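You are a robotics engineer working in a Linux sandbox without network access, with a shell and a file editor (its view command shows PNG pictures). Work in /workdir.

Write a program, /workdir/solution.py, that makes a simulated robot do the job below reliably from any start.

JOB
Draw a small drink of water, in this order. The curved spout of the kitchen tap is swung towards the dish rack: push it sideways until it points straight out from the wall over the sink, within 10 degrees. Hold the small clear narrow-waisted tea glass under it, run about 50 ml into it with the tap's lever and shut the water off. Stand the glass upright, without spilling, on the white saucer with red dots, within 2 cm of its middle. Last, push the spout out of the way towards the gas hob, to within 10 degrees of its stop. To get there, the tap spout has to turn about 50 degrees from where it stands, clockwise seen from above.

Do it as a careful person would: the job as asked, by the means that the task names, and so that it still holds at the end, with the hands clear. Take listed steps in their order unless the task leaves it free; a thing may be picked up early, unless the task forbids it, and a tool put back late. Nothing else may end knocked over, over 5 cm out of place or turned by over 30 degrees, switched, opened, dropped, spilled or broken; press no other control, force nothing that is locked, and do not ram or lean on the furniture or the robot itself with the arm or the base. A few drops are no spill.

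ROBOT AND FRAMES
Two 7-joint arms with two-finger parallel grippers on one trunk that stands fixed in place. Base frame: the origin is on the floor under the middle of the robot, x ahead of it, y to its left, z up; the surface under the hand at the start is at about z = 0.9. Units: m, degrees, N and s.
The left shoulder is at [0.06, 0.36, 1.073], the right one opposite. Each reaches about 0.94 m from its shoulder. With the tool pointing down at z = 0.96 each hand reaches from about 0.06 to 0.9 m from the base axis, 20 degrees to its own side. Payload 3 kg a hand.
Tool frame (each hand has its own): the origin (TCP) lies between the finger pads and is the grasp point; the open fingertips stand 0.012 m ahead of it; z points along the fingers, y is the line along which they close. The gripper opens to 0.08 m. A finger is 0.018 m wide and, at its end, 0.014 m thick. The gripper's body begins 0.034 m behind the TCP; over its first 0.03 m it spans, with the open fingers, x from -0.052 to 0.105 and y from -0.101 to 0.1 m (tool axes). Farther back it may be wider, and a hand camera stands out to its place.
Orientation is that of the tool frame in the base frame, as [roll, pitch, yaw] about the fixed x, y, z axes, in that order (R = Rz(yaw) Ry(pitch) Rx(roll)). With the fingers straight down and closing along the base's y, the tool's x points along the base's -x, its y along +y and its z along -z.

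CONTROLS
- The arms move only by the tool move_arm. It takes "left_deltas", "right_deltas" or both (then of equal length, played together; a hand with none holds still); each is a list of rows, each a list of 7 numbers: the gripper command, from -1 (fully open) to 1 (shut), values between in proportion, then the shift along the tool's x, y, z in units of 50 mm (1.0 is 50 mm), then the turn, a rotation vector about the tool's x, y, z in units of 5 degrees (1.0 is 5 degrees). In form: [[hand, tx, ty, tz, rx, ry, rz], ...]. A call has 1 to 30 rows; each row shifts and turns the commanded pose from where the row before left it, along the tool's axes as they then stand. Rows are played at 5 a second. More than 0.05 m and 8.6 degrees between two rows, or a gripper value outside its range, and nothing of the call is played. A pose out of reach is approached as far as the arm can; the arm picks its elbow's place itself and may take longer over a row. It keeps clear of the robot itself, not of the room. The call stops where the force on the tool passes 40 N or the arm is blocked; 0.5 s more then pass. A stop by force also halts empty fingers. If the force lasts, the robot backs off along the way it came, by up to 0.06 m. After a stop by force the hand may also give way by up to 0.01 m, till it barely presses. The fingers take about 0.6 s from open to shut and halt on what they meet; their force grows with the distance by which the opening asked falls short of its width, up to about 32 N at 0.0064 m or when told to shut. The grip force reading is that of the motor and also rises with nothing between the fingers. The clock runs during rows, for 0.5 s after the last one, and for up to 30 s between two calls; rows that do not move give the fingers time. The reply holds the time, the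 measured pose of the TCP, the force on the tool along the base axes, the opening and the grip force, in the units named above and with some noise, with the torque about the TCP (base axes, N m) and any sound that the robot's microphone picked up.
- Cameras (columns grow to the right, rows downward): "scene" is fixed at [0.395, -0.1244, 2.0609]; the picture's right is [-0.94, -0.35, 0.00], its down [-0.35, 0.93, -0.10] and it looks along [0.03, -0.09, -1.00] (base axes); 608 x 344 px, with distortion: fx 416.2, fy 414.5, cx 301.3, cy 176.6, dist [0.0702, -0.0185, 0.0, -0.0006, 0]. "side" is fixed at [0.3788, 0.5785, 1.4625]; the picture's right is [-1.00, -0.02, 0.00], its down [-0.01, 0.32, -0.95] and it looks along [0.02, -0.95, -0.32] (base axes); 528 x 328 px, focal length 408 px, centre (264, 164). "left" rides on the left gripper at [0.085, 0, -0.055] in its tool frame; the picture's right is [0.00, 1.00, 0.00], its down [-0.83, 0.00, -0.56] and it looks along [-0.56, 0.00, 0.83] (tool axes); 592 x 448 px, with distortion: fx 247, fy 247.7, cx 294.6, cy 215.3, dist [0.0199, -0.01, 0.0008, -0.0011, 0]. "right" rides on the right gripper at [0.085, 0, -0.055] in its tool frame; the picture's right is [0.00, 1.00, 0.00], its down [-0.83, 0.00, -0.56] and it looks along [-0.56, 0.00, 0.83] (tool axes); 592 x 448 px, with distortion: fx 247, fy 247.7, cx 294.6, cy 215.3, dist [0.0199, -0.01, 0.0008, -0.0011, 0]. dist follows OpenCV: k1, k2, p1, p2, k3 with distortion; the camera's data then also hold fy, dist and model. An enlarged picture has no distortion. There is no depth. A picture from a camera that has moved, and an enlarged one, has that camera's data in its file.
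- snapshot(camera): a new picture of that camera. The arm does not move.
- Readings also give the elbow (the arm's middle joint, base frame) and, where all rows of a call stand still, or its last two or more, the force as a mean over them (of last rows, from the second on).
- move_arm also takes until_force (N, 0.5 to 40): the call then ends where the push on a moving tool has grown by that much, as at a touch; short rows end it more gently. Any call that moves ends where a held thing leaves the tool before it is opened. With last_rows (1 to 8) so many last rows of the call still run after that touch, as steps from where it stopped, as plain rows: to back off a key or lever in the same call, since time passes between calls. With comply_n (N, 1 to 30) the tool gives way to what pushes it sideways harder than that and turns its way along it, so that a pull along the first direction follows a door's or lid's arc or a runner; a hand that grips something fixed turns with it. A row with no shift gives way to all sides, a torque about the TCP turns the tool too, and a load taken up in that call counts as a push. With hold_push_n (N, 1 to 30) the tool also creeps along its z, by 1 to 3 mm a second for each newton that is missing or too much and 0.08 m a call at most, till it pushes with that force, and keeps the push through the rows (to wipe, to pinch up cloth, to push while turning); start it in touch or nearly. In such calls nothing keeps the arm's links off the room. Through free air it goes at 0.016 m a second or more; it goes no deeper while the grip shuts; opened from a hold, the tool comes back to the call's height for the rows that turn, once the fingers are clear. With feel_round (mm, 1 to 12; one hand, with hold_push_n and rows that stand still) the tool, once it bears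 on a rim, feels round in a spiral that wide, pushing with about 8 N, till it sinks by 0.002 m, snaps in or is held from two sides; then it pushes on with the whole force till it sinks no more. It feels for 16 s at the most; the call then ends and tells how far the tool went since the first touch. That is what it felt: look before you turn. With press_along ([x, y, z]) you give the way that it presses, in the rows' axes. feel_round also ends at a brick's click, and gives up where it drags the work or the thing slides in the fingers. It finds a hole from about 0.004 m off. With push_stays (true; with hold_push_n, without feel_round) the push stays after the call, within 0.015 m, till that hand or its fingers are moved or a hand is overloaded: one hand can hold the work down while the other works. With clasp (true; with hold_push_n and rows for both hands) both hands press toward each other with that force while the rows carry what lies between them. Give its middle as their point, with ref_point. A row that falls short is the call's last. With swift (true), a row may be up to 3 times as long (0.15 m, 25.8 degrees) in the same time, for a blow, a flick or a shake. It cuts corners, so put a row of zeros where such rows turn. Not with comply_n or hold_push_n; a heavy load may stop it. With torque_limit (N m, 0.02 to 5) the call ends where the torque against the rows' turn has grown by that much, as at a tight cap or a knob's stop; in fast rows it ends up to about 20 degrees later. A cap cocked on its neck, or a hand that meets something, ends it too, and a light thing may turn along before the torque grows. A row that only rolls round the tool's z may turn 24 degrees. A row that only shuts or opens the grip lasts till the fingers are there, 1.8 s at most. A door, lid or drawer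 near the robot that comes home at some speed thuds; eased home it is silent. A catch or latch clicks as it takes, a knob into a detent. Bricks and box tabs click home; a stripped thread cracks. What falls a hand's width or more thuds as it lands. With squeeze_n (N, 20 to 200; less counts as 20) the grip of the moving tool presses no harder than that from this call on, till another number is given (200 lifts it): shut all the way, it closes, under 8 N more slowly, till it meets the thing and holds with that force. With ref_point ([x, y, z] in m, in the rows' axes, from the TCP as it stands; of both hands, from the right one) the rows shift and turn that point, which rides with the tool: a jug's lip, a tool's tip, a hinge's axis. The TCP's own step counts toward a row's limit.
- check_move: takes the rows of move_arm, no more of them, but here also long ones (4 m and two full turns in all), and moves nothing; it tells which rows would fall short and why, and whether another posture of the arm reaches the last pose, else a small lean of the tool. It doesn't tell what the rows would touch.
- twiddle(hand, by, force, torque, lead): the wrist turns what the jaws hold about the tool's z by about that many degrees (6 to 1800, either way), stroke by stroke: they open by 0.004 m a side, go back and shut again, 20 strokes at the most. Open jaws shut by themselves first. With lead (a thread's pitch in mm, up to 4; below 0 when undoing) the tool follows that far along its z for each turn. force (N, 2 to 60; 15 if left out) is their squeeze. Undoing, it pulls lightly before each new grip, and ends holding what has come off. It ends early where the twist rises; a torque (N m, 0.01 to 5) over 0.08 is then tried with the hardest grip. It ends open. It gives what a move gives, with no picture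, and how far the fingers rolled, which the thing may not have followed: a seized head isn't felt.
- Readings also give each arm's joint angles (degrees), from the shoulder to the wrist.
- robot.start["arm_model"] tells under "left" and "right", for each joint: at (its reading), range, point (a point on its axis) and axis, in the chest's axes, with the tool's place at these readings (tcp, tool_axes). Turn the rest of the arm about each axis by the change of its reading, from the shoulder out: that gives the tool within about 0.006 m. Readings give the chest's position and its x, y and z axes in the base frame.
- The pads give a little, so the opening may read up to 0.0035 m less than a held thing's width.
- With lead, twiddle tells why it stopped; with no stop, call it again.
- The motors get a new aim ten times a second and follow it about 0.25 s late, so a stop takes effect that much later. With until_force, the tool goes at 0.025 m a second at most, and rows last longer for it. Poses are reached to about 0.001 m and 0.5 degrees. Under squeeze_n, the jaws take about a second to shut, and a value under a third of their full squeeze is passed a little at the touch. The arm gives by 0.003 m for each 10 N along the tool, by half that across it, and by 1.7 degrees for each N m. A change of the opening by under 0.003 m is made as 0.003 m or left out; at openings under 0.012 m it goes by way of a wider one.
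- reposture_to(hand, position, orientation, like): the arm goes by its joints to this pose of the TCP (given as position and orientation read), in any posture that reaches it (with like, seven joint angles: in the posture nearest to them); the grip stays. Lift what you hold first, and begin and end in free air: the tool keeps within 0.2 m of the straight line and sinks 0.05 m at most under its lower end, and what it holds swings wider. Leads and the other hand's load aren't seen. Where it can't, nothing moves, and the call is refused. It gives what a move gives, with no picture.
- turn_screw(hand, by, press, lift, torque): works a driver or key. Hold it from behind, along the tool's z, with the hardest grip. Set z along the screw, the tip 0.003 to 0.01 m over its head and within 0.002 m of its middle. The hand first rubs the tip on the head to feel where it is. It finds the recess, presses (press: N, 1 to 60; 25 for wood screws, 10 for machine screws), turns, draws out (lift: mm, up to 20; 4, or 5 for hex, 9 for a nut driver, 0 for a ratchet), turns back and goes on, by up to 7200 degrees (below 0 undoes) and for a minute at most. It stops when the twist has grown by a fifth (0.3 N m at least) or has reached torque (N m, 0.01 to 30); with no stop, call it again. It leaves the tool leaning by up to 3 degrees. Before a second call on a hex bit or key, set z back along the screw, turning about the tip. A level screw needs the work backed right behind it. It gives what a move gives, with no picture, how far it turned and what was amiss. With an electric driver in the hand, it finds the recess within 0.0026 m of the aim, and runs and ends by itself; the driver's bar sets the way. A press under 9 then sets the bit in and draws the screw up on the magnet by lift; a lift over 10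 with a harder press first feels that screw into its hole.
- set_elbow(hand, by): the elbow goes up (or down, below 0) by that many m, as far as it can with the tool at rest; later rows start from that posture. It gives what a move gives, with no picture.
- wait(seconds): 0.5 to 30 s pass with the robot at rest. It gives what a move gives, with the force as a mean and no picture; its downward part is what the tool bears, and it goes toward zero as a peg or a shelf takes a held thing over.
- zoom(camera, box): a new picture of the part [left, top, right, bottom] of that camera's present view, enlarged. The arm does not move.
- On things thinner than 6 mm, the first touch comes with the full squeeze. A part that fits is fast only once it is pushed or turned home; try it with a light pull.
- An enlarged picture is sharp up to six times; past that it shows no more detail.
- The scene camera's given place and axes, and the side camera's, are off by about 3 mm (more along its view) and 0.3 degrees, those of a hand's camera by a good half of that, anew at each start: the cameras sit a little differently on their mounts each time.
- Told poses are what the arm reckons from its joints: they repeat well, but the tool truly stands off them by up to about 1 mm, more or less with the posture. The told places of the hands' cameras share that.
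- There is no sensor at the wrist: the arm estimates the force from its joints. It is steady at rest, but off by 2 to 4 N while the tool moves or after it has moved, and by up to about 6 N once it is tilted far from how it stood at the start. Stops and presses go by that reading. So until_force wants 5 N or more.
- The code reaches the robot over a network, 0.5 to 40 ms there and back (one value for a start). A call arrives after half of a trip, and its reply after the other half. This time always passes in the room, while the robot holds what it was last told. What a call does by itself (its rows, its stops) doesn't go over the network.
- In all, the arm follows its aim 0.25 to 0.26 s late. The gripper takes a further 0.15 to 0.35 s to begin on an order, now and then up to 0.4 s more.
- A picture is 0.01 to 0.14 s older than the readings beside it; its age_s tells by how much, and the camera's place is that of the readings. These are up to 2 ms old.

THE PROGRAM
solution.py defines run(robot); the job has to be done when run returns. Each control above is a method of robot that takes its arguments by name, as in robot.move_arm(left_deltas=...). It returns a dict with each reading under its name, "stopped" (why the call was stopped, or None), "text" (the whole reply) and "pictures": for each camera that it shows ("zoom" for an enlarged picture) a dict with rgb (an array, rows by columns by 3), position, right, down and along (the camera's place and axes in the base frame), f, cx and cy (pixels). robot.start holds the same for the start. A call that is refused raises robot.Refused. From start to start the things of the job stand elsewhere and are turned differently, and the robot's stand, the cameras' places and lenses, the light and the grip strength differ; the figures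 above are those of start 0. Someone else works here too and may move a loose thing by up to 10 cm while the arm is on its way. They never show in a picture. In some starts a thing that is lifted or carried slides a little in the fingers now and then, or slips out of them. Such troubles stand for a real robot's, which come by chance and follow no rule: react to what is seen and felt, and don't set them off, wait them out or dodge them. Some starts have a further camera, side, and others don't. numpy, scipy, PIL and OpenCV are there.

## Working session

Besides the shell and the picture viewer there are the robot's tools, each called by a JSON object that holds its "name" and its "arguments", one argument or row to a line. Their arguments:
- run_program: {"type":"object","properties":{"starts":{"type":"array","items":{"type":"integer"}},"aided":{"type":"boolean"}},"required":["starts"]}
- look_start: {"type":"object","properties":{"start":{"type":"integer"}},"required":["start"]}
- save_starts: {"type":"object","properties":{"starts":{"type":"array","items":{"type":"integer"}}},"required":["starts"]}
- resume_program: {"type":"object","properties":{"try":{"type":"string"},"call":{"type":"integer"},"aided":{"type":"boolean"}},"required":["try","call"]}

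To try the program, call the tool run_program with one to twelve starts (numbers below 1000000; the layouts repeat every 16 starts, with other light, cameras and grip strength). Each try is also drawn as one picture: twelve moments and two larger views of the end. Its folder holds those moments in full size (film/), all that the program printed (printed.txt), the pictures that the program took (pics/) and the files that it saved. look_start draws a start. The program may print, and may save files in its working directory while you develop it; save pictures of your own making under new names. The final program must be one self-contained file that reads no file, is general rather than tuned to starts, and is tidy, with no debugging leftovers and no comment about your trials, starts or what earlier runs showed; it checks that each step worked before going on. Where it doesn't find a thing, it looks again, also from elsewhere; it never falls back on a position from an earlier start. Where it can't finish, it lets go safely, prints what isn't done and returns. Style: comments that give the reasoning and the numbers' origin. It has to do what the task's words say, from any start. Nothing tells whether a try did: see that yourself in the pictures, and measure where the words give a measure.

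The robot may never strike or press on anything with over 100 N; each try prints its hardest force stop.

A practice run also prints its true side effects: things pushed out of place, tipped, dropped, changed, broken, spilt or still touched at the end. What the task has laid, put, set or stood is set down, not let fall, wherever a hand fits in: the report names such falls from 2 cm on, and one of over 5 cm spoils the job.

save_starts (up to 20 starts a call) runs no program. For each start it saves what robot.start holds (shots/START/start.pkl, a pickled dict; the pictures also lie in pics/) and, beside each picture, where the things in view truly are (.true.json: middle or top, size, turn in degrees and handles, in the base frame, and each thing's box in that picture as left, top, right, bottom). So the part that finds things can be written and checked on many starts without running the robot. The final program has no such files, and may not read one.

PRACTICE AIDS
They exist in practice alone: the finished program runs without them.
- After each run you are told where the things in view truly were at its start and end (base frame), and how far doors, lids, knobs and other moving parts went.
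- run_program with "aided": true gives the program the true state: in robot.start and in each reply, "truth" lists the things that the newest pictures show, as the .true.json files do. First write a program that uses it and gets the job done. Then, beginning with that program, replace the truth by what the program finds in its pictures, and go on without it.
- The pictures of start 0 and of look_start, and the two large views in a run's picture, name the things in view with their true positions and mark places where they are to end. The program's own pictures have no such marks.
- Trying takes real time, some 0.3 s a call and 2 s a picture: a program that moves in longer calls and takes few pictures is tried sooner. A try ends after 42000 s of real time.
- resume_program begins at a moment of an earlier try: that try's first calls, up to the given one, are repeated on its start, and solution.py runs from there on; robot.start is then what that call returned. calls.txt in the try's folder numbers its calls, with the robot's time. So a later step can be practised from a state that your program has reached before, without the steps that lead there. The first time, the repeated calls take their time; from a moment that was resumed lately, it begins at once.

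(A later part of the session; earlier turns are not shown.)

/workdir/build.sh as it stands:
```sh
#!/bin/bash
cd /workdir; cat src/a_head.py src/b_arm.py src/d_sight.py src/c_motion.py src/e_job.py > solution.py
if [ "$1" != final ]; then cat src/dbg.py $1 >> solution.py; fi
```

```bash
cd /workdir && cat src/e_job.py
```

```text
# ---------------------------------------------------------------- the job

class Lever:
    """The tap's lever in an arm's grip; its angles count from where it is shut."""

    PRESS = -2.5  # asked for past its stop: 3 mm at the grip, by which the arm gives under 10 N

    def __init__(self, arm, kitchen):
        self.arm, self.hinge, self.axis = arm, kitchen.at(*LEVER_HINGE), kitchen.axes[:, 1]
        self.shut, self.asked = arm.pose, 0.0
        # A finger that meets the rod first may lift it a little, so press till it gives no more.
        for attempt in range(3):
            self.turn(self.PRESS)
            given = -self.angle()
            self.shut, self.asked = arm.pose, 0.0
            if given < 0.7:
                break

    def angle(self):
        spoke = np.cross(self.axis, self.shut[0] - self.hinge)
        return np.degrees((self.arm.pose[0] - self.shut[0]) @ spoke / (spoke @ spoke))

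    def turn(self, angle, delay=0.0):
        """Go round the hinge in rows of 8 degrees at most, after a delay in s."""
        angles = np.linspace(self.asked, angle, int(abs(angle - self.asked) / 8) + 2)
        poses = [(self.hinge + swing @ (self.shut[0] - self.hinge), swing @ self.shut[1])
                 for swing in (turn(self.axis, a) for a in angles)]
        self.asked = angle
        self.arm.play(poses[:1] * max(round(5 * delay), 0) + poses[1:])

    def lift(self, angle):
        """The arm gives under a stiff lever, so ask for more till it is really there."""
        for attempt in range(4):
            self.turn(self.asked + angle - self.angle())
            if self.angle() > angle - 1:
                return


class Job:
    # The hands meet over the sink, 0.12 m in front of the spout, low enough to go on under it.
    MEETING = (-0.305, -0.05, 0.95 + RIM_H)
    LEFT_TOOL = (-95, 10)  # from the hob's side; its camera hangs in the sink, under the glass
    RIGHT_HEADING = 85     # facing the left hand
    DIPS = (80, 74)        # of the right hand: steep, yet its camera still looks into the rim
    RIM_GRIP = 0.008       # the right hand's TCP under the rim
    SPACING = 0.029        # between the two TCPs: half a finger, a fingertip and 5 mm to spare
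    SQUEEZE = 30           # N, about all that the jaws have
    # From 0.3 m over these points the right camera sees all of the worktop between sink and rack.
    LOOKOUTS = ((-0.45, -0.40), (-0.36, -0.36), (-0.54, -0.48), (-0.40, -0.52), (-0.46, -0.22))

    def __init__(self, robot):
        self.body = Body(robot)
        self.left, self.right = self.body.left, self.body.right
        self.kitchen = None
        self.holder = None  # the arm that holds the glass
        self.held = None    # the rim's middle and the glass's axis, in that arm's tool frame
        self.saucer = None
        self.first_place = None  # where the glass stood, which is free now
        self.filled = False
        # The cameras sit a few millimetres off their told places; the rim shows by how much.
        self.height_error = None       # of the right camera
        self.left_error = np.zeros(3)  # of the left camera against the right one

    # ------------------------------------------------------------ finding

    def find_kitchen(self):
        """Find the sink and the spout; if they aren't in view, turn the right hand to look round."""
        pictures = [Picture(self.body.robot.start["pictures"][side]) for side in ("left", "right")]
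        place, rot = self.right.pose
        for yaw in (35, -35, None):
            sink, kitchen_yaw = find_sink(pictures), find_yaw(pictures)
            if sink is not None and kitchen_yaw is not None:
                kitchen = Kitchen(sink - turn(UP, kitchen_yaw)[:2, :2] @ SINK_XY, kitchen_yaw)
                # The sleeve shows on its circle only if the frame is right, so this checks both.
                angles = [a for a in (find_spout(p, kitchen) for p in pictures) if a is not None]
                if angles:
                    kitchen.spout_angle = np.median(angles)
                    self.kitchen = self.body.kitchen = kitchen
                    return
            if yaw is not None:
                back = place - [0.08, 0, 0]  # the wall cupboard may be close ahead
                self.right.move((back, rot), (back, turn(UP, yaw) @ rot))
                pictures += [self.body.look(self.right), self.body.look(self.left)]
        raise Failed("the sink and the tap are not to be seen")

    def see_spout(self):
        """Measure the spout's angle from where the right hand is, or else from above the sink."""
        kitchen = self.kitchen
        angle = find_spout(self.body.look(self.right), kitchen)
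        if angle is None:
            self.right.travel([[(kitchen.at(-0.38, y, 1.2), kitchen.tool(0, 70))]
                               for y in (-0.1, -0.2)])
            angle = find_spout(self.body.look(self.right), kitchen)
        if angle is None:
            raise Failed("the spout is not to be seen")
        kitchen.spout_angle = angle
        return angle

    def survey(self, find, z, name, first=0):
        """Look over the worktop from one place after another till find sees its thing."""
        kitchen = self.kitchen
        for x, y in np.roll(self.LOOKOUTS, -first, axis=0):
            try:
                self.right.travel([[(kitchen.at(x, y, 1.19), kitchen.tool(heading, 90))]
                                   for heading in (0, 20, -20)])
            except NoWay:
                continue
            found = find(self.body.look(self.right), kitchen.at(-0.42, -0.42, z), 0.32)
            if found is not None:
                return found
        raise Failed(f"{name} is not to be seen")

    def see_glass(self, near, within=0.03, times=None):
        """The rim's middle and the glass's axis, seen from close by or enlarged; or None."""
        body = self.body
        picture = body.look_closer(self.right, near, times) if times else body.look(self.right)
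        picture.place -= (self.height_error or 0) * UP
        rim = find_rim(picture, near, within)
        guesses = [near, near - 0.015 * UP]  # what slides in the fingers sinks
        return fit_rim(picture, guesses if rim is None else [rim, *guesses])

    def see_saucer(self):
        """Look for the saucer round its last place, and note where it is. Returns the success."""
        seen = find_saucer(self.body.look(self.right), self.saucer, 0.15)
        if seen is not None:
            self.saucer = seen
        return seen is not None

    # ------------------------------------------------------------ the glass in a hand

    def note_glass(self, rim, axis):
        place, rot = self.holder.pose
        self.held = rot.T @ (rim - place), rot.T @ axis

    def glass(self):
        place, rot = self.holder.pose
        return place + rot @ self.held[0], rot @ self.held[1]

    def holding_at(self, rim, heading):
        """The holder's pose that has the glass upright with its rim at a point."""
        offset, axis = self.held
        nominal = self.kitchen.tool(heading, 90 if self.holder is self.right else 0)
        rot = Rotation.align_vectors([UP, nominal[:, 1]], [axis, [0, 1, 0]], [np.inf, 1])[0].as_matrix()
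        return rim - rot @ offset, rot

    def rim_grip(self, rim, heading, dip):
        return rim - self.RIM_GRIP * UP, self.kitchen.tool(heading, dip)

    def check_hold(self):
        """See how the glass sits in the hand now, for it may have slid."""
        seen = self.see_glass(self.glass()[0])
        if seen is not None:
            self.note_glass(*seen)

    def close_on_glass(self, arm):
        """Shut a hand on the glass, which is 0.037 to 0.054 wide; open it again if it isn't there."""
        arm.has_glass = 0.033 < arm.grip(0, squeeze_n=self.SQUEEZE) < 0.058
        if not arm.has_glass:
            arm.grip(OPEN)
        return arm.has_glass

    def take_by_rim(self, rim, way):
        """From above the glass, go down round its rim and grip. The rim is looked at anew before
        each stage, in case the glass was moved. Returns the rim as last seen, and the success."""
        right, rot = self.right, way[0][1]
        right.grip(OPEN)
        for height in (0.03, 0.0, None):  # at 0.03 the fingertips are just above the rim
            seen = self.see_glass(rim, 0.12 if height else 0.03)
            if seen is None or np.linalg.norm(seen[0] - rim) > (0.02 if height else 0.006):
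                break
            rim, axis = seen
            if height == 0 and self.height_error is None:
                # This is the first close look, and the glass still stands on the counter.
                self.height_error = np.clip(rim[2] - COUNTER_Z - RIM_H, -0.008, 0.008)
                rim = rim - self.height_error * UP
            if height is None:
                if self.close_on_glass(right):
                    self.holder = right
                    self.note_glass(rim, axis)
                    return rim, True
            else:
                place = rim - self.RIM_GRIP * UP
                if self.holder is self.left:
                    place[2] = max(place[2], self.left.pose[0][2] + self.SPACING)
                if right.glide((place + height * UP, rot), speed=0.05, until_force=12):
                    break
        right.move((np.r_[right.aim[0][:2], way[0][0][2]], rot), speed=0.08)
        return None if seen is None else seen[0], False

    # ------------------------------------------------------------ steps

    def park_left(self):
        kitchen = self.kitchen
        self.left.travel([[(kitchen.at(x, 0.27, 1.14), kitchen.tool(heading, 30))]
                          for x in (-0.32, -0.38) for heading in (-95, -70)])

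    def swing_spout(self, goal):
        """Cage the sleeve between the open fingers and walk it round the pivot, so that one
        finger pushes it sideways. The hand dips, to keep its body under the arch."""
        kitchen, right = self.kitchen, self.right
        for attempt in range(4):
            start = kitchen.spout_angle
            if abs(start - goal) < 3:
                return
            # Jaws 0.05 apart leave the sleeve 0.011 of play, which is 3.7 degrees at its reach.
            end = goal + np.sign(goal - start) * 3.7
            shares = np.linspace(0, 1, int(abs(end - start) / 2.5) + 2)
            angles = np.r_[start + shares * (end - start), goal]
            ways = []
            for skew, dip in ((25, 28), (10, 28), (25, 38), (10, 38), (35, 38)):
                # Left of the sink the hand stays turned to the right shoulder, by that skew.
                arc = [(kitchen.on_spout(a, 0.171, 1.11),
                        kitchen.tool(a + skew * np.clip(1 - a / 50, 0, 1), dip)) for a in angles]
                ways.append([backed(arc[0], 0.06), *arc, backed(arc[-1], 0.07)])
            right.grip(0.05)
            way = right.travel(ways, "spout")
            if abs(self.see_spout() - start) > 2.5 or np.linalg.norm(right.aim[0] - way[0][0]) > 0.001:
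                continue
            if not right.glide(way[1], speed=0.06, until_force=15):
                right.play(way[2:-1])
            right.move(backed(right.aim, 0.07), speed=0.1)
            self.see_spout()
        if abs(kitchen.spout_angle - goal) > 6:
            raise Failed(f"the spout stands {kitchen.spout_angle - goal:.0f} degrees off")

    def pick_glass(self, rim=None):
        """Take the glass from where it stands, in a posture that can also bring it to the left."""
        for attempt in range(5):
            if rim is None:
                rim = self.survey(find_rim, COUNTER_Z + RIM_H, "the glass", first=attempt // 2)
            ways = []
            for dip in self.DIPS:
                meeting = self.rim_grip(self.kitchen.at(*self.MEETING), self.RIGHT_HEADING, dip)
                for heading in (30, 0, 60, 90, -30, 120, -60, 150, -90):
                    grip = self.rim_grip(rim, heading, dip)
                    ways.append([raised(grip, 0.07), grip, raised(grip, 0.05), meeting])
            rim, taken = self.take_by_rim(rim, self.right.travel(ways))
            if taken:
                self.first_place = np.r_[rim[:2], COUNTER_Z]
                self.right.move(raised(self.right.aim, 0.05), speed=0.06)
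                self.check_hold()
                return
        raise Failed("the glass can't be gripped")

    def pass_to_left(self):
        kitchen, left, right = self.kitchen, self.left, self.right
        meeting, rot = kitchen.at(*self.MEETING), kitchen.tool(*self.LEFT_TOOL)
        right.move(self.holding_at(meeting, self.RIGHT_HEADING), speed=0.12)
        self.check_hold()
        right.move(self.holding_at(meeting, self.RIGHT_HEADING), speed=0.05)
        waist = (meeting - (RIM_H - WAIST_H) * UP, rot)
        left.grip(OPEN)
        filling = (self.under_spout() - (RIM_H - WAIST_H) * UP, rot)
        left.travel([[backed(waist, 0.1), waist, filling]], "handover")
        for attempt in range(3):
            self.check_hold()
            rim, axis = self.glass()
            depth = max(RIM_H - WAIST_H, rim[2] - right.pose[0][2] + self.SPACING) + 0.002 * attempt
            waist = (rim - depth * axis, rot)
            left.move(backed(waist, 0.04), speed=0.08)  # any closer, the hand hides the rim
            seen = find_rim(self.body.look(left), rim, 0.012)
            if seen is not None:
                self.left_error = seen - rim
            if not left.glide(waist, speed=0.03, until_force=10) and self.close_on_glass(left):
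                break
            left.move(backed(left.aim, 0.05), speed=0.05)
        else:
            raise Failed("the left hand can't grip the glass")
        self.holder = left
        self.note_glass(rim, axis)
        right.grip(OPEN)
        right.move(raised(right.aim, 0.06), speed=0.08)
        self.check_hold()
        right.move((right.aim[0] + kitchen.axes @ [-0.03, -0.05, 0.03], right.aim[1]))

    def under_spout(self):
        """The rim's place for filling: 25 mm under the outlet, too close for splashes."""
        return self.kitchen.on_spout(self.kitchen.spout_angle, OUTLET_REACH, OUTLET_Z - 0.025)

    def carry_left(self, rim):
        """The left hand takes the glass there over the sink; it changes height clear of the spout."""
        here, (place, rot) = self.left.aim[0], self.holding_at(rim, self.LEFT_TOOL[0])
        corner = np.r_[here[:2], place[2]] if place[2] < here[2] else np.r_[place[:2], here[2]]
        self.left.move((corner, rot), (place, rot), speed=0.06)

    def hold_under_spout(self):
        """The level is read against the glass's place in the hand, so the right hand watches from
        0.11 m off whether it has slid on the way. From there the gilding is 2 pixels wide and its
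        far half fades out; enlarged three times, it gives the rim to 3 mm and 1 degree."""
        rim, ways = self.under_spout(), []
        for heading in (50, 65, 35):
            ahead = self.kitchen.tool(heading, 0)[:, 2]
            ways.append([(rim - 0.11 * ahead + 0.12 * UP, self.kitchen.tool(heading, 55))])
        self.right.travel(ways)
        for attempt in range(3):
            self.carry_left(rim)
            (known, known_axis), seen = self.glass(), self.see_glass(rim, times=3)
            if seen is None or (abs(seen[0][2] - known[2]) < 0.004
                                and np.linalg.norm(seen[0] - known) < 0.008
                                and seen[1] @ known_axis > np.cos(np.radians(4))):
                return
            self.note_glass(*seen)

    def fill_glass(self):
        kitchen, right = self.kitchen, self.right
        self.hold_under_spout()
        # The hand comes from above and the rack's side, clear of the glass and the soap pump.
        pinch = (kitchen.at(*LEVER_GRIP), turn(kitchen.axes[:, 0], 30) @ kitchen.tool(0, 70))
        right.grip(0.04)
        right.travel([[backed(pinch, 0.06), pinch]])
        try:
            right.move(pinch, speed=0.05)
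            # The tool gives way while the jaws shut, so that it centres itself on the rod.
            if not 0.009 < right.grip(0, squeeze_n=self.SQUEEZE, comply_n=5) < 0.02:
                raise Failed("the lever is not between the fingers")
            right.aim = right.pose
            lever = Lever(right, kitchen)
            try:
                self.run_water(lever)
            finally:
                self.shut_water(lever)
        finally:
            right.grip(0.04)
            right.move(backed(right.aim, 0.06), speed=0.08)
            right.retrace()

    def view_water(self):
        rim, axis = self.glass()
        return unroll_glass(self.body.look(self.left), rim + self.left_error, axis)

    def run_water(self, lever):
        """Lift the lever to a trickle and watch the level. Half a newton of water is lost in the
        joints' friction, so it can't be weighed."""
        # The tap begins to run at about 2 degrees and gains some 2 ml/s with each further one.
        # Even if the water went unseen, 3 s at each of these angles wouldn't fill the glass.
        for angle in (4.5, 6, 7.5):
            lever.lift(angle)
            before, times, amounts = self.view_water(), [], []
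            for second in range(40):
                now = self.body.call("wait", seconds=0.5)["t"]
                after = self.view_water()
                level, before = rising_level(before, after), after
                if level is not None:
                    times.append(now)
                    amounts.append(millilitres(level))
                if len(amounts) < 3:
                    if second > len(amounts):
                        break
                    continue
                # A line through the readings by medians isn't misled by a splash.
                flow, offset = theilslopes(amounts, times, method="joint")[:2]
                missing = DRINK_ML - (offset + flow * now)
                if missing < 2 * max(flow, 0):
                    # Hold on for what is missing; shutting takes 0.5 s from the call.
                    lever.turn(-1, delay=missing / max(flow, 0.1) - 0.5)
                    self.filled = True
                    return
                if len(amounts) >= 6 and flow < 1.2:
                    break
        raise Failed("no water is seen to rise in the glass")

    def shut_water(self, lever):
        """Press the lever home, a little further each time, till it is there and the water rests."""
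        for share in (1, 1.5, 2, 3):
            lever.turn(share * lever.PRESS)
            if lever.angle() < 0.6:
                self.body.call("wait", seconds=1)
                before = self.view_water()
                self.body.call("wait", seconds=0.5)
                if rising_level(before, self.view_water()) is None:
                    return
        raise Failed("the water still seems to run")

    def pass_to_right(self):
        kitchen, left, right = self.kitchen, self.left, self.right
        self.saucer = self.survey(find_saucer, DOTS_Z, "the saucer")
        rim = kitchen.at(*self.MEETING)
        self.carry_left(rim)
        for attempt in range(3):
            ways = []
            for dip in self.DIPS:
                grip = self.rim_grip(rim, self.RIGHT_HEADING, dip)
                for heading in (60, 30, 90, 0, 120, 150, 180):
                    served = self.rim_grip(self.saucer + (RIM_H + 0.005) * UP, heading, dip)
                    ways.append([raised(grip, 0.06), grip, raised(served, 0.045), served])
            seen, taken = self.take_by_rim(rim, right.travel(ways, "handover"))
            if taken:
                left.grip(OPEN)
                left.move(backed(left.aim, 0.1), speed=0.08)
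                self.check_hold()
                return
            rim = rim if seen is None else seen
        raise Failed("the right hand can't take the glass back")

    def carry_over(self, spot, height):
        """Carry the glass upright by rows till its foot is that high over a spot on the counter."""
        rim = spot + RIM_H * UP
        way = self.right.choose([[self.holding_at(rim + h * UP, heading) for h in (height, 0.005)]
                                 for heading in (60, 30, 90, 0, 120, -30, 150, 180)])
        if way is None:
            raise NoWay("the right arm finds no clear way with the glass")
        self.right.move(way[0], speed=0.1, spin=25)
        self.check_hold()

    def touch_down(self):
        """Lower the glass till it stands: the last 15 mm at 8 mm/s, so that the stop is gentle."""
        arm = self.holder
        height = self.glass()[0][2] - RIM_H - COUNTER_Z
        arm.glide(raised(arm.aim, 0.02 - height), speed=0.04, until_force=8)
        height = self.glass()[0][2] - RIM_H - COUNTER_Z
        depths = np.arange(0.0016, height + 0.008, 0.0016)
        arm.play([raised(arm.aim, -depth) for depth in depths], until_force=6)

    def release(self):
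        """Open the hand round the standing glass and draw it away; returns the rim's place."""
        arm, rim = self.holder, self.glass()[0]
        arm.grip(OPEN)
        self.holder = None
        arm.move(raised(arm.aim, 0.06) if arm is self.right else backed(arm.aim, 0.07), speed=0.06)
        return rim

    def hover_over_saucer(self):
        """Bring the glass over the saucer, which may have been moved since it was last seen."""
        for shift in ((0, 0), (-0.04, -0.08), (-0.08, 0.02), (0.05, -0.07), (0, 0.08)):
            try:
                self.carry_over(self.saucer + self.kitchen.axes[:, :2] @ shift, 0.05)
            except NoWay:
                continue
            if self.see_saucer():
                break
        else:
            raise Failed("the saucer is not to be seen")
        for attempt in range(3):
            if self.off_saucer(self.glass()[0]) < 0.002:
                return
            self.carry_over(self.saucer, 0.04)
            self.see_saucer()

    def off_saucer(self, rim):
        return np.linalg.norm((rim - self.saucer)[:2])

    def serve(self):
        """Stand the glass on the saucer. 12 mm off the middle leave room for the eye's error."""
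        for attempt in range(5):
            self.hover_over_saucer()
            self.touch_down()
            if not self.see_saucer() and attempt == 0 or self.off_saucer(self.glass()[0]) > 0.01:
                self.right.move(raised(self.right.aim, 0.045), speed=0.05)
                continue
            seen = self.see_glass(self.release(), 0.06)
            if seen is None or seen[1][2] < np.cos(np.radians(15)):
                raise Failed("the glass doesn't stand upright")
            if (self.see_saucer() or attempt > 0) and self.off_saucer(seen[0]) < 0.012:
                return
            self.pick_glass(seen[0])
        raise Failed("the glass doesn't come to stand in the saucer's middle")

    def centre_spout(self):
        self.park_left()
        self.swing_spout(0)

    def clear_spout(self):
        """Aim just short of the stop, by what the eye may err, so as not to bear on it."""
        self.park_left()
        self.swing_spout(SPOUT_STOP + 2.5)
        self.right.draw_back()

    def draw_drink(self):
        """Fetch, fill and serve the glass. If it slips out and still stands, take it up again."""
        for attempt in range(3):
            try:
                self.pick_glass()
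                if not self.filled:
                    self.pass_to_left()
                    self.fill_glass()
                    self.pass_to_right()
                self.serve()
                return
            except Dropped as trouble:
                print(f"Trouble: {trouble}; looking for it.")
                self.release()
                self.park_left()
        raise Failed("the glass keeps slipping out")

    def let_go(self):
        """After a failure: stand a glass that is still held on the counter, and open the hands."""
        kitchen, left, right = self.kitchen, self.left, self.right
        if self.holder is right:
            left.grip(OPEN)
            right.glide(raised(right.aim, 0.03), speed=0.05, until_force=12)
            self.carry_over(self.first_place, 0.04)
        elif self.holder is left:
            # Just past the sink's edge, so that the camera still hangs in the sink.
            right.grip(OPEN)
            right.travel([[(kitchen.at(-0.45, -0.45, 1.19), kitchen.tool(0, 90))]], "handover")
            self.carry_left(kitchen.at(*self.MEETING))
            self.carry_left(kitchen.at(-0.3, -0.235, COUNTER_Z + RIM_H + 0.03))
        if self.holder:
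            self.touch_down()
            self.release()


def run(robot):
    job = Job(robot)
    steps = [("find the tap", job.find_kitchen),
             ("swing the spout over the sink", job.centre_spout),
             ("fill the glass and stand it on the saucer", job.draw_drink),
             ("push the spout towards the hob", job.clear_spout)]
    for index, (_, step) in enumerate(steps):
        try:
            step()
        except (Failed, robot.Refused) as trouble:
            print(f"Not done: {'; '.join(name for name, _ in steps[index:])}. Reason: {trouble}.")
            break
    try:
        job.let_go()
    except Dropped as trouble:
        print(f"Not set down: {trouble}.")
    except (Failed, robot.Refused) as trouble:
        print(f"The glass is still in the hand, as it would fall if let go: {trouble}.")
```

```bash
cd /workdir && sed -i 's/SPOUT_STOP + 2.5/SPOUT_STOP + 1.5/' src/e_job.py && ./build.sh final && cat src/a_head.py src/b_arm.py
```

```text
"""Draw 50 ml of water at the kitchen tap and serve it on the saucer.

The tap's lever is on the right, beyond the left arm's reach, and so are the glass and the saucer.
So the right hand swings the spout, fetches the glass by its rim and passes it to the left hand,
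which holds it by the waist under the spout while the right works the lever. Then the right takes
it back, stands it on the saucer and swings the spout away.

Everything is found with the hand cameras. Lengths are in m and angles in degrees.
"""
from itertools import product

import cv2
import numpy as np
from scipy.optimize import least_squares
from scipy.spatial import KDTree
from scipy.spatial.transform import Rotation
from scipy.stats import theilslopes

UP = np.array([0.0, 0.0, 1.0])
OPEN = 0.08

# The kitchen's fittings, measured in pictures. Its frame has the origin on the floor under the
# spout's pivot, x towards the wall and y towards the hob. Where it lies is found anew each time.
COUNTER_Z, FRONT_X = 0.9, -0.5
SINK_XY, SINK_R, SINK_Z = np.array([-0.2355, -0.029]), 0.183, 0.891  # its visible, rounded edge
FURNITURE = np.array([  # boxes: x from, x to, y from, y to, z from, z to
    [-2.00, -0.50, -2.000, -0.385, 0.000, 0.900],    # side counter
    [0.070, 0.500, -2.000, 2.000, 0.000, 3.000],     # back wall
    [-0.26, 0.100, -2.000, -0.084, 1.385, 3.000],    # wall cupboard, with handles
    [-2.00, 0.100, -2.000, -0.640, 1.385, 3.000],    # side cupboards
    [-2.00, 0.100, -2.000, -0.800, 0.900, 1.385],    # side shelf
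    [-0.22, 0.060, -0.800, -0.370, 0.900, 1.025],    # dish rack
    [-0.20, -0.08, -0.530, -0.390, 0.900, 1.110],    # its spoons
    [-0.41, -0.25, -0.830, -0.670, 0.900, 1.020],    # bowls
    [-0.75, -0.50, -0.850, -0.650, 0.900, 1.030],    # tall glasses
    [-0.165, -0.075, -0.345, -0.255, 0.900, 1.000],  # jar
    [-0.03, 0.060, -0.300, -0.100, 0.900, 0.955],    # caddy
    [-0.03, 0.045, -0.185, -0.125, 0.900, 1.075],    # soap pump
    [-0.07, 0.050, 0.200, 0.320, 0.900, 1.150],      # flower pot
    [-0.47, -0.29, 0.220, 0.440, 0.900, 0.955],      # cloth
    [-0.50, 0.050, 0.440, 2.000, 0.900, 0.980],      # hob
    [-0.50, 0.050, 0.520, 2.000, 0.900, 1.150],      # its pots
    [-0.25, 0.100, 0.520, 2.000, 1.150, 3.000],      # the open window sash above them
    [-0.50, 0.100, 0.780, 2.000, 1.150, 3.000],
])
WORKTOP = np.array([-0.60, -0.18, -0.65, -0.15, 0.900, 0.990])  # where glass and saucer may be
SLEEVE = np.array([(0.177, 1.065), (0.167, 1.125)])  # the spout's mint sleeve: reach and z of its ends
SLEEVE_R, OUTLET_REACH, OUTLET_Z = 0.014, 0.183, 1.047
SPOUT_STOP = -35                       # on the hob's side; 0 is straight out
LEVER_HINGE = (-0.012, -0.066, 0.960)  # the lever lifts about y
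LEVER_GRIP = (-0.085, -0.073, 0.972)   # 14 mm in from its tip

# The glass's outline (heights over its foot, and radii): foot, belly, waist and gilt rim.
GLASS_HEIGHTS, GLASS_RADII = (0.0, 0.022, 0.050, 0.086), (0.0178, 0.0238, 0.0187, 0.0262)
WAIST_H, RIM_H, RIM_R, GLASS_WALL = GLASS_HEIGHTS[2], GLASS_HEIGHTS[3], GLASS_RADII[3], 0.002
EMPTY_LEVEL, DRINK_ML = 0.011, 50  # the water starts on top of the thick foot
GAUGE = 0.85  # measured by volume, the glass holds this share of what its outline suggests
LEVELS = np.arange(0.008, 0.072, 0.0005)  # the heights at which the water is looked for
DOTS_R, DOTS_Z, SAUCER_R = 0.0412, 0.912, 0.05  # the saucer's ring of dots, and its edge


class Failed(Exception):
    """A step can't be done; the text says why."""


class NoWay(Failed):
    """No posture gets there clear of the room; nothing has moved."""


class Dropped(Failed):
    """The glass has left the hand."""


# ---------------------------------------------------------------- geometry

def turn(axis, degrees):
    return Rotation.from_rotvec(np.radians(degrees) * np.asarray(axis, float)).as_matrix()


def angle_between(a, b):
    return np.degrees(Rotation.from_matrix(a.T @ b).magnitude())


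def blend(a, b, shares):
    """Poses on the straight way from pose a to pose b."""
    spin = Rotation.from_matrix(a[1].T @ b[1]).as_rotvec()
    return [(a[0] + s * (b[0] - a[0]), a[1] @ Rotation.from_rotvec(s * spin).as_matrix())
            for s in shares]


def backed(pose, distance):
    """The pose drawn back along the fingers."""
    return pose[0] - distance * pose[1][:, 2], pose[1]


def raised(pose, height):
    return pose[0] + height * UP, pose[1]


class Kitchen:
    """The kitchen's frame in the base frame, and what stands in the arms' way."""

    def __init__(self, tap_xy, yaw):
        self.origin = np.array([*tap_xy, 0.0])
        self.axes = turn(UP, yaw)
        self.spout_angle = None

    def at(self, x, y, z):
        return self.origin + self.axes @ [x, y, z]

    def local(self, points):
        return (points - self.origin) @ self.axes

    def tool(self, heading, dip):
        """Tool axes with the fingers along a heading (0: to the wall, 90: to the hob), dipping
        below the level; they close level, and the camera is on the lower side."""
        return (self.axes @ turn(UP, heading) @ turn([0, 1, 0], dip - 90)
                @ np.diag([-1.0, 1.0, -1.0]))

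    def on_spout(self, angle, reach, z):
        """A point in the spout's plane; angle 0 is straight out, the rack's side is positive."""
        a = np.radians(angle)
        return self.at(-reach * np.cos(a), -reach * np.sin(a), z)

    def tap_balls(self):
        """The tap as balls: column, half-round arch, sleeve and lever."""
        line = [(0.0, z) for z in np.arange(0.92, 1.11, 0.02)]
        line += [(0.084 * (1 - np.cos(a)), 1.115 + 0.084 * np.sin(a)) for a in np.linspace(0, 3, 14)]
        line += [(0.170, 1.11), (0.174, 1.09), (0.177, 1.07), (0.180, 1.055)]
        points = [self.on_spout(self.spout_angle, *p) for p in line]
        points += [self.at(-0.012 - 0.088 * s, -0.066 - 0.008 * s, 0.96 + 0.014 * s)
                   for s in np.linspace(0, 1, 6)]
        return np.array(points), np.r_[[0.026] * 3, [0.013] * (len(line) - 7), [0.017] * 4, [0.007] * 6]

    def clearance(self, points, radii, working):
        """Free space round each ball (..., 3) to the furniture."""
        p = self.local(points)
        free = np.full(p.shape[:-1], np.inf)
        for box in FURNITURE if working else [*FURNITURE, WORKTOP]:
            outside = p - np.clip(p, box[::2], box[1::2])
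            free = np.minimum(free, np.einsum("...i,...i", outside, outside))
        free = np.sqrt(free)
        # The counter is open over the sink and ends at its front edge.
        in_sink = SINK_R - np.linalg.norm(p[..., :2] - SINK_XY, axis=-1)
        past_edge = np.maximum(in_sink, FRONT_X - p[..., 0]).clip(0)
        return np.minimum(free, np.hypot(past_edge, (p[..., 2] - COUNTER_Z).clip(0))) - radii


def gaps(points, radii, others, other_radii):
    """Free space round each ball (..., M, 3) to the nearest of some other balls (..., K, 3)."""
    squares = ((points ** 2).sum(-1)[..., None] + (others ** 2).sum(-1)[..., None, :]
               - 2 * points @ np.swapaxes(others, -1, -2))
    return (np.sqrt(np.maximum(squares, 0)) - other_radii).min(-1) - radii


class Chain:
    """One arm's kinematics, from robot.start, for many postures at once (rows of q, radians)."""

    # The hand as balls (x, y, z, radius in the tool frame): the open fingers, the body (0.2 wide,
    # from 0.034 behind the TCP), its corners, the camera, the block opposite it and the last link.
    HAND = np.array([(0, y, z, 0.013) for y in (-0.047, 0.047) for z in (0.0, -0.02)]
                    + [(0, y, z, r) for y in np.linspace(-0.078, 0.078, 5)
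                       for z, r in ((-0.056, 0.024), (-0.08, 0.028))]
                    + [(x, y, -0.09, 0.018) for x in (-0.015, 0.015) for y in (-0.087, 0.087)]
                    + [(0.085, 0, -0.055, 0.025), (0.06, 0, -0.09, 0.02), (-0.037, 0, -0.058, 0.018)]
                    + [(0, 0, -0.125, 0.05)] + [(0, 0, z, 0.046) for z in (-0.16, -0.2, -0.24)])
    FINGERS = 4
    # Links, wrist first: 5 + 7 balls of wrist and forearm, 2 of the elbow, 9 from there down.
    RADII = np.r_[HAND[:, 3], [0.05] * 5, [0.04] * 3, [0.06] * 4, [0.065] * 2, [0.06] * 4,
                  [0.065] * 2, [0.075] * 3]
    MOVING = len(RADII) - 5

    def __init__(self, start, side):
        model = start["arm_model"][side]
        chest, chest_axes = np.array(start["chest position"]), np.array(start["chest axes"])
        self.q0 = np.radians(model["at"])
        self.low, self.high = np.radians(model["range"]).T
        self.points = chest + np.array(model["point"]) @ chest_axes
        axes = np.array(model["axis"]) @ chest_axes
        self.axes = axes / np.linalg.norm(axes, axis=1, keepdims=True)
        self.cross = np.cross(np.eye(3), self.axes[:, None, :])
        self.tcp = chest + np.array(model["tcp"]) @ chest_axes
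        self.tool = Rotation.from_matrix((np.array(model["tool_axes"]) @ chest_axes).T).as_matrix()

    def forward(self, q):
        """TCP, tool axes, and each joint's point and axis."""
        rot, shift = np.tile(np.eye(3), (len(q), 1, 1)), np.zeros((len(q), 3))
        points, axes = [], []
        for point, axis, cross, angle in zip(self.points, self.axes, self.cross, (q - self.q0).T):
            points.append(rot @ point + shift)
            axes.append(rot @ axis)
            angle = angle[:, None, None]
            rot = rot @ (np.eye(3) + np.sin(angle) * cross + (1 - np.cos(angle)) * (cross @ cross))
            shift = points[-1] - rot @ point
        return rot @ self.tcp + shift, rot @ self.tool, np.stack(points, 1), np.stack(axes, 1)

    def step(self, q, place, rot):
        """The least joint motion towards a pose, which is how the robot follows rows too.
        Returns the new postures and the error before the step (0.3 m count as a radian)."""
        tcp, tool, points, axes = self.forward(q)
        spin = Rotation.from_matrix(rot @ tool.transpose(0, 2, 1)).as_rotvec()
        error = np.c_[place - tcp, 0.3 * spin]
        jac_t = np.concatenate([np.cross(axes, tcp[:, None] - points), 0.3 * axes], 2)
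        normal = jac_t.transpose(0, 2, 1) @ jac_t + 2e-5 * np.eye(6)
        change = (jac_t @ np.linalg.solve(normal, error[..., None]))[..., 0]
        change /= np.maximum(1, np.abs(change).max(1, keepdims=True) / 0.4)
        return np.clip(q + change, self.low, self.high), np.linalg.norm(error, axis=1)

    def postures(self, pose, near):
        """Postures that reach a pose: one near the given one, the others with the elbow all round."""
        rng = np.random.default_rng(0)
        middle = (self.low + self.high) / 2
        q = np.vstack([near, near + rng.normal(0, 0.35, (40, 7)),
                       middle + (self.high - self.low) * rng.uniform(-0.35, 0.35, (80, 7))])
        for _ in range(25):
            q, error = self.step(q, *pose)
        q = q[error < 1e-3]
        return q[np.sort(np.unique(np.round(q / 0.15), axis=0, return_index=True)[1])]

    def follow(self, q, way):
        """The postures (steps, N, 7) through which rows along a way lead, and the worst miss."""
        trace, miss = [q], np.zeros(len(q))
        for a, b in zip(way, way[1:]):
            count = int(max(np.linalg.norm(b[0] - a[0]) / 0.02, angle_between(a[1], b[1]) / 4)) + 1
            for pose in blend(a, b, np.arange(1, count + 1) / count):
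                for _ in range(3):
                    q, error = self.step(q, *pose)
                trace.append(q)
                miss = np.maximum(miss, error)
        return np.array(trace), miss

    def balls(self, q):
        """Ball middles that cover the arm; the links' sizes are those of this make of arm."""
        tcp, tool, points, axes = self.forward(q)
        shoulder, upper, elbow, wrist = (points[:, i] for i in (1, 2, 3, 4))
        back = axes[:, 4] * np.sign((axes[:, 4] * (elbow - wrist)).sum(1, keepdims=True))
        links = [wrist + s * axes[:, 5] for s in (-0.04, 0, 0.04, 0.085)]
        links += [(wrist + tcp - 0.207 * tool[:, :, 2]) / 2]
        links += [wrist + 0.075 * axes[:, 5] + s * back for s in (0.07, 0.13, 0.19)]
        links += [wrist + s * back for s in (0.2, 0.26, 0.32, 0.38)]
        links += [elbow + s * axes[:, 3] for s in (-0.055, 0.055)]
        links += [shoulder + s * (upper - shoulder) for s in (1, 0.8, 0.55, 0.3)]
        links += [shoulder + s * axes[:, 1] for s in (-0.06, 0.06)]
        links += [shoulder - s * UP for s in (0.1, 0.2, 0.3)]
        hand = tcp[:, None] + self.HAND[:, :3] @ tool.transpose(0, 2, 1)
        return np.concatenate([hand, np.stack(links, 1)], 1)

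    def margin(self, q):
        """Degrees to the nearest joint limit."""
        return np.degrees(np.minimum(q - self.low, self.high - q).min(-1))
```

```bash
cd /workdir && cat src/d_sight.py
```

```text
# ---------------------------------------------------------------- seeing

def circle(count):
    """Unit vectors all round the level."""
    angles = np.arange(count) * 2 * np.pi / count
    return np.c_[np.cos(angles), np.sin(angles), np.zeros(count)]


class Picture:
    """A picture with its camera. The kitchen is mostly grey, so dividing by the median colour
    takes out the camera's brightness and colour cast."""

    def __init__(self, data):
        rgb = np.asarray(data["rgb"], np.float32) + 1
        self.rgb = rgb / np.median(rgb[::4, ::4], axis=(0, 1)).astype(np.float32)
        self.grey = self.rgb.mean(2)
        self.place = np.array(data["position"], float)
        self.axes = np.array([data["right"], data["down"], data["along"]], float)
        self.lens = np.array([[data["f"], 0, data["cx"] - 0.5],
                              [0, data.get("fy") or data["f"], data["cy"] - 0.5], [0, 0, 1]])
        self.dist = np.zeros(5) if data.get("dist") is None else np.array(data["dist"], float)

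    def project(self, points):
        """Pixels (..., 2) of points (..., 3); what is out of the lens's field gets -1."""
        x, y, z = np.moveaxis((points - self.place) @ self.axes.T, -1, 0)
        x, y = x / np.maximum(z, 1e-6), y / np.maximum(z, 1e-6)
        k1, k2, p1, p2, k3 = self.dist
        r2 = x * x + y * y
        scale = 1 + r2 * (k1 + r2 * (k2 + r2 * k3))
        bent = np.stack([x * scale + 2 * p1 * x * y + p2 * (r2 + 2 * x * x),
                         y * scale + 2 * p2 * x * y + p1 * (r2 + 2 * y * y)], -1)
        return np.where((r2 < 3.5)[..., None], bent * np.diag(self.lens)[:2] + self.lens[:2, 2], -1)

    def rays(self, pixels):
        pixels = np.array(pixels, float).reshape(-1, 1, 2)
        flat = cv2.undistortPoints(pixels, self.lens, self.dist)[:, 0]
        rays = np.c_[flat, np.ones(len(flat))] @ self.axes
        return rays / np.linalg.norm(rays, axis=1, keepdims=True)

    def on_level(self, pixels, z):
        rays = self.rays(pixels)
        return self.place + rays * (z - self.place[2]) / np.minimum(rays[:, 2:], -1e-6)

    def sample(self, image, points, outside=0.0):
        """The values of an image of this picture's size at a grid of points (rows, columns, 3)."""
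        return cv2.remap(image, self.project(points).astype(np.float32), None, cv2.INTER_LINEAR,
                         borderValue=(outside,) * 4)

    def tint(self, red, green, blue):
        """A weighted sum of the colours, as a share of the brightness (damped in the dark)."""
        return self.rgb @ np.float32([red, green, blue]) / (self.grey + 0.3)


def level_grid(middle, half, step, z):
    """Points of a level square; rows run along x and columns along y."""
    offsets = np.arange(-half, half + step / 2, step)
    x, y = np.meshgrid(middle[0] + offsets, middle[1] + offsets, indexing="ij")
    return np.dstack([x, y, np.full(x.shape, z)])


def ring_kernel(radius, step):
    """A soft ring that sums to one, and the outward directions on it."""
    offsets = level_grid((0, 0), (round(radius / step) + 3) * step, step, 0)
    distance = np.linalg.norm(offsets, axis=2)
    ring = np.exp(-((distance - radius) / step) ** 2 / 2)
    return np.float32(ring / ring.sum()), np.float32(offsets / np.maximum(distance, step)[..., None])


def find_yaw(pictures):
    """The kitchen's yaw: most level lines in it (sill, hob, rack, counter) run along or across
    the wall. A level line's direction doesn't depend on its height."""
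    angles, weights = [], []
    for picture in pictures:
        # The hand's own straight edges fill the picture's lowest 40%.
        top = np.uint8(np.clip(picture.grey[:int(0.6 * len(picture.grey))] * 110, 0, 255))
        lines = cv2.createLineSegmentDetector().detect(top)[0]
        if lines is not None:
            first, second = lines[:, 0, :2], lines[:, 0, 2:]
            normals = np.cross(picture.rays(first), picture.rays(second))
            angles += list(np.degrees(np.arctan2(normals[:, 1], normals[:, 0])))
            weights += list(np.minimum(np.linalg.norm(first - second, axis=1), 120) ** 2)
    if not angles:
        return None
    yaws = np.arange(-45, 45, 0.05)
    off = (np.array(angles) - yaws[:, None] + 45) % 90 - 45
    return yaws[(np.exp(-(off / 0.7) ** 2 / 2) @ weights).argmax()]


def find_sink(pictures):
    """The middle of the round sink, whose wall is darker than the counter; None if unseen."""
    step = 0.004
    grid = level_grid((0.55, 0), 0.75, step, SINK_Z)
    ring, outward = ring_kernel(SINK_R, step)
    shades = [np.log(cv2.GaussianBlur(picture.grey, (0, 0), 0.8)) for picture in pictures]
    votes = 0
    for picture, shade in zip(pictures, shades):
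        slope = np.nan_to_num(np.gradient(picture.sample(shade, grid, np.nan)))
        slope /= np.hypot(*slope) + 0.02  # a faint edge counts nearly as much as a strong one
        votes += sum(cv2.filter2D(slope[i], -1, ring * outward[..., i]) for i in (0, 1))
    middle = grid[np.unravel_index(votes.argmax(), votes.shape)]
    # Refine on the steepest brightening along 90 spokes.
    spokes, radii, edge = circle(90), SINK_R + np.arange(-0.012, 0.012, 0.0005), []
    for picture, shade in zip(pictures, shades):
        points = middle + radii[:, None] * spokes[:, None]
        rise = np.nan_to_num(np.gradient(picture.sample(shade, points, np.nan), axis=1))
        rise = cv2.blur(rise, (5, 1))
        edge += [row[r.argmax(), :2] for row, r in zip(points, rise) if r.max() > 0.005]
    if len(edge) < 30:
        return None
    fit = least_squares(lambda c: np.linalg.norm(edge - c, axis=1) - SINK_R, middle[:2],
                        loss="cauchy", f_scale=0.001)
    return fit.x if (np.abs(fit.fun) < 0.003).sum() >= 30 else None


def find_spout(picture, kitchen):
    """The spout's angle: where the mint sleeve fills its outline best. None if unseen."""
    mint = np.float32((picture.tint(-1, 1, 0) > 0.1) & (picture.tint(-1, 0, 1) > 0)
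                      & (picture.tint(0, 1, -1) > 0.03))
    angles = np.arange(-70, 80, 0.25)
    axis = np.array([[kitchen.on_spout(a, reach, z) for reach, z in np.linspace(*SLEEVE, 9)[1:-1]]
                     for a in angles])
    across = np.cross(axis - picture.place, (axis[:, -1] - axis[:, 0])[:, None])
    across /= np.linalg.norm(across, axis=2, keepdims=True)
    # The weight falls off to the sides, so that the best angle is the one that centres the sleeve.
    shares = np.linspace(-1.3, 1.3, 14)
    weights = np.cos(shares / 1.4 * np.pi / 2)
    filled = sum(w * picture.sample(mint, axis + s * SLEEVE_R * across).mean(1)
                 for s, w in zip(shares, weights)) / weights.sum()
    best = filled.max()
    return angles[filled > 0.9 * best].mean() if best > 0.5 else None


def gold_lines(picture):
    """How much each pixel lies on a thin golden line; wide yellow or brown things drop out."""
    # Blue counts as grey, or else white dots on the blue cloth would stand out as golden.
    gold = np.maximum(np.minimum(picture.tint(0, 1, -1), picture.tint(0.7, 0, -0.7)), 0)
    width = int(picture.lens[0, 0] / 22) | 1  # the gilding's 2 mm at 0.045 m, its nearest
    gold = cv2.GaussianBlur(gold, (0, 0), 0.6)
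    return cv2.morphologyEx(gold, cv2.MORPH_TOPHAT, np.ones((width, width)))


def find_rim(picture, near, within):
    """The middle of the glass's gilt rim on the level of a point near it. None if unseen."""
    step = 0.001
    grid = level_grid(near, within + RIM_R + 0.01, step, near[2])
    gold = np.clip(picture.sample(gold_lines(picture), grid) / 0.06, 0, 1)
    # A ring of gold with none just inside or outside it.
    on, inside, outside = (cv2.filter2D(gold, -1, ring_kernel(RIM_R + d, step)[0])
                           for d in (0, -0.007, 0.007))
    score = np.where(np.abs(grid - near).max(2) < within, on - (inside + outside) / 2, 0)
    best = np.unravel_index(score.argmax(), score.shape)
    return grid[best] if score[best] > 0.22 else None  # seen from below, only its near half shows


def fit_rim(picture, guesses):
    """The rim's middle and the glass's axis in space, from a close picture and some guesses at the
    middle: the rim's known size gives its distance, and its oval gives its tilt. None if unseen."""
    # The line's core, however strong it is there; the grain of a picture stays under 0.05.
    lines = gold_lines(picture)
    pixels = np.argwhere(lines > np.maximum(0.05, 0.6 * cv2.dilate(lines, np.ones((5, 5)))))[:, ::-1]
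    if len(pixels) < 40:
        return None
    gold, ring = KDTree(pixels), RIM_R * circle(600)

    def lean(x):
        return Rotation.from_rotvec([*x[3:] / RIM_R, 0])

    def outline(x, guess):
        return picture.project(guess + x[:3] + lean(x).apply(ring))

    def misses(x, guess, close):
        """From the gold to the outline and back, which also holds when the rim is seen edge-on.
        A flat oval fits as well from below as from above, and only the second can be."""
        line = outline(x, guess)
        under = min((picture.place - guess - x[:3]) @ lean(x).apply(UP), 0)
        return np.r_[KDTree(line).query(close)[0], gold.query(line[::6])[0], 1e6 * under]

    best, best_score = None, 0
    # A wide gate finds a rim that has slid, a narrow one keeps out what is golden behind it.
    for gates, guess in product(([0.003, 0.002], [0.012, 0.005, 0.002]), guesses):
        x = np.zeros(5)
        pixels_per_m = picture.lens[0, 0] / ((guess - picture.place) @ picture.axes[2])
        for gate in np.array(gates) * pixels_per_m:
            close = pixels[KDTree(outline(x, guess)).query(pixels)[0] < gate]
            if len(close) < 40:
                break
            x = least_squares(misses, x, args=(guess, close), loss="soft_l1", f_scale=gate / 4,
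                              x_scale=0.002, ftol=1e-4, max_nfev=20).x
        else:
            # Most of the outline has to lie on gold, and it is to explain as much gold as it can.
            line = outline(x, guess)
            cover = (gold.query(line)[0] < 2).mean()
            score = cover * (KDTree(line).query(close)[0] < gate / 2 + 1).sum()
            if (cover > 0.65 and score > best_score and np.linalg.norm(x[:3]) < 0.03
                    and lean(x).magnitude() < np.radians(35)):
                best, best_score = (guess + x[:3], lean(x).apply(UP)), score
    return best


def find_saucer(picture, near, within):
    """The saucer's middle, from the ring of six red dots on it. None if unseen."""
    red = np.uint8(picture.tint(1, -1, 0) > 0.22)
    _, _, stats, pixels = cv2.connectedComponentsWithStats(red)
    if len(pixels) < 3:
        return None
    dots = picture.on_level(pixels[1:], DOTS_Z)
    # A dot is about 0.01 m across; the red jar and the spoons are far larger.
    sizes = np.sqrt(stats[1:, 4]) * ((dots - picture.place) @ picture.axes[2]) / picture.lens[0, 0]
    dots = dots[(sizes > 0.003) & (sizes < 0.016) & (np.abs(dots - near).max(1) < within + DOTS_R), :2]
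    best, best_score = None, 3
    for first in dots:
        for second in dots[np.abs(np.linalg.norm(dots - first, axis=1) - DOTS_R) < 0.005]:
            # Two neighbours on a ring of six form an even triangle with its middle.
            middle = first + turn(UP, 60)[:2, :2] @ (second - first)
            ring = [middle + turn(UP, a)[:2, :2] @ (first - middle) for a in range(0, 360, 60)]
            on_ring = dots[np.linalg.norm(dots[:, None] - ring, axis=2).min(1) < 0.006]
            # It takes four dots to find the saucer, but two to confirm it where it was: the glass
            # hides some and glints wash out others.
            score = len(on_ring) + 1.5 * (np.linalg.norm(middle - near[:2]) < 0.01)
            if score > best_score:
                best, best_score = (middle, on_ring), score
    if best is None:
        return None
    middle, on_ring = best
    fit = least_squares(lambda c: np.linalg.norm(on_ring - c, axis=1) - DOTS_R, middle)
    return np.array([*fit.x, COUNTER_Z])


def unroll_glass(picture, rim, axis):
    """The near half of the glass's inner wall: a row for each of LEVELS, a column each 2 degrees."""
    foot = rim - RIM_H * axis
    side = np.cross(axis, picture.place - foot)
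    side /= np.linalg.norm(side)
    angles = np.radians(np.arange(-50, 51, 2))[:, None]
    spokes = np.cos(angles) * np.cross(side, axis) + np.sin(angles) * side
    radii = np.interp(LEVELS, GLASS_HEIGHTS, GLASS_RADII) - GLASS_WALL
    points = foot + LEVELS[:, None, None] * axis + radii[:, None, None] * spokes
    return picture.sample(cv2.GaussianBlur(picture.rgb, (0, 0), 0.7), points, 1.0)


def rising_level(before, after):
    """The water's level from two unrolled views while it rises; None if nothing stirs. Clear water
    hardly shows, but seen from below all that changes lies under the surface's near edge. The
    median round the wall leaves out the stream, drops and glints."""
    gain = np.median(after / before, axis=(0, 1))
    change = np.median(np.abs(after - gain * before).mean(2), axis=1)
    stirred = change > 3 * np.percentile(change, 15) + 0.015
    band = np.nonzero(stirred[2:] & stirred[1:-1] & stirred[:-2])[0]
    return LEVELS[band[-1] + 2] if len(band) else None


def millilitres(level):
    """What the glass holds up to a level."""
    heights = np.linspace(EMPTY_LEVEL, level, 50)
    radii = np.interp(heights, GLASS_HEIGHTS, GLASS_RADII) - GLASS_WALL
    return GAUGE * 1e6 * np.pi * np.mean(radii ** 2) * (level - EMPTY_LEVEL)
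```

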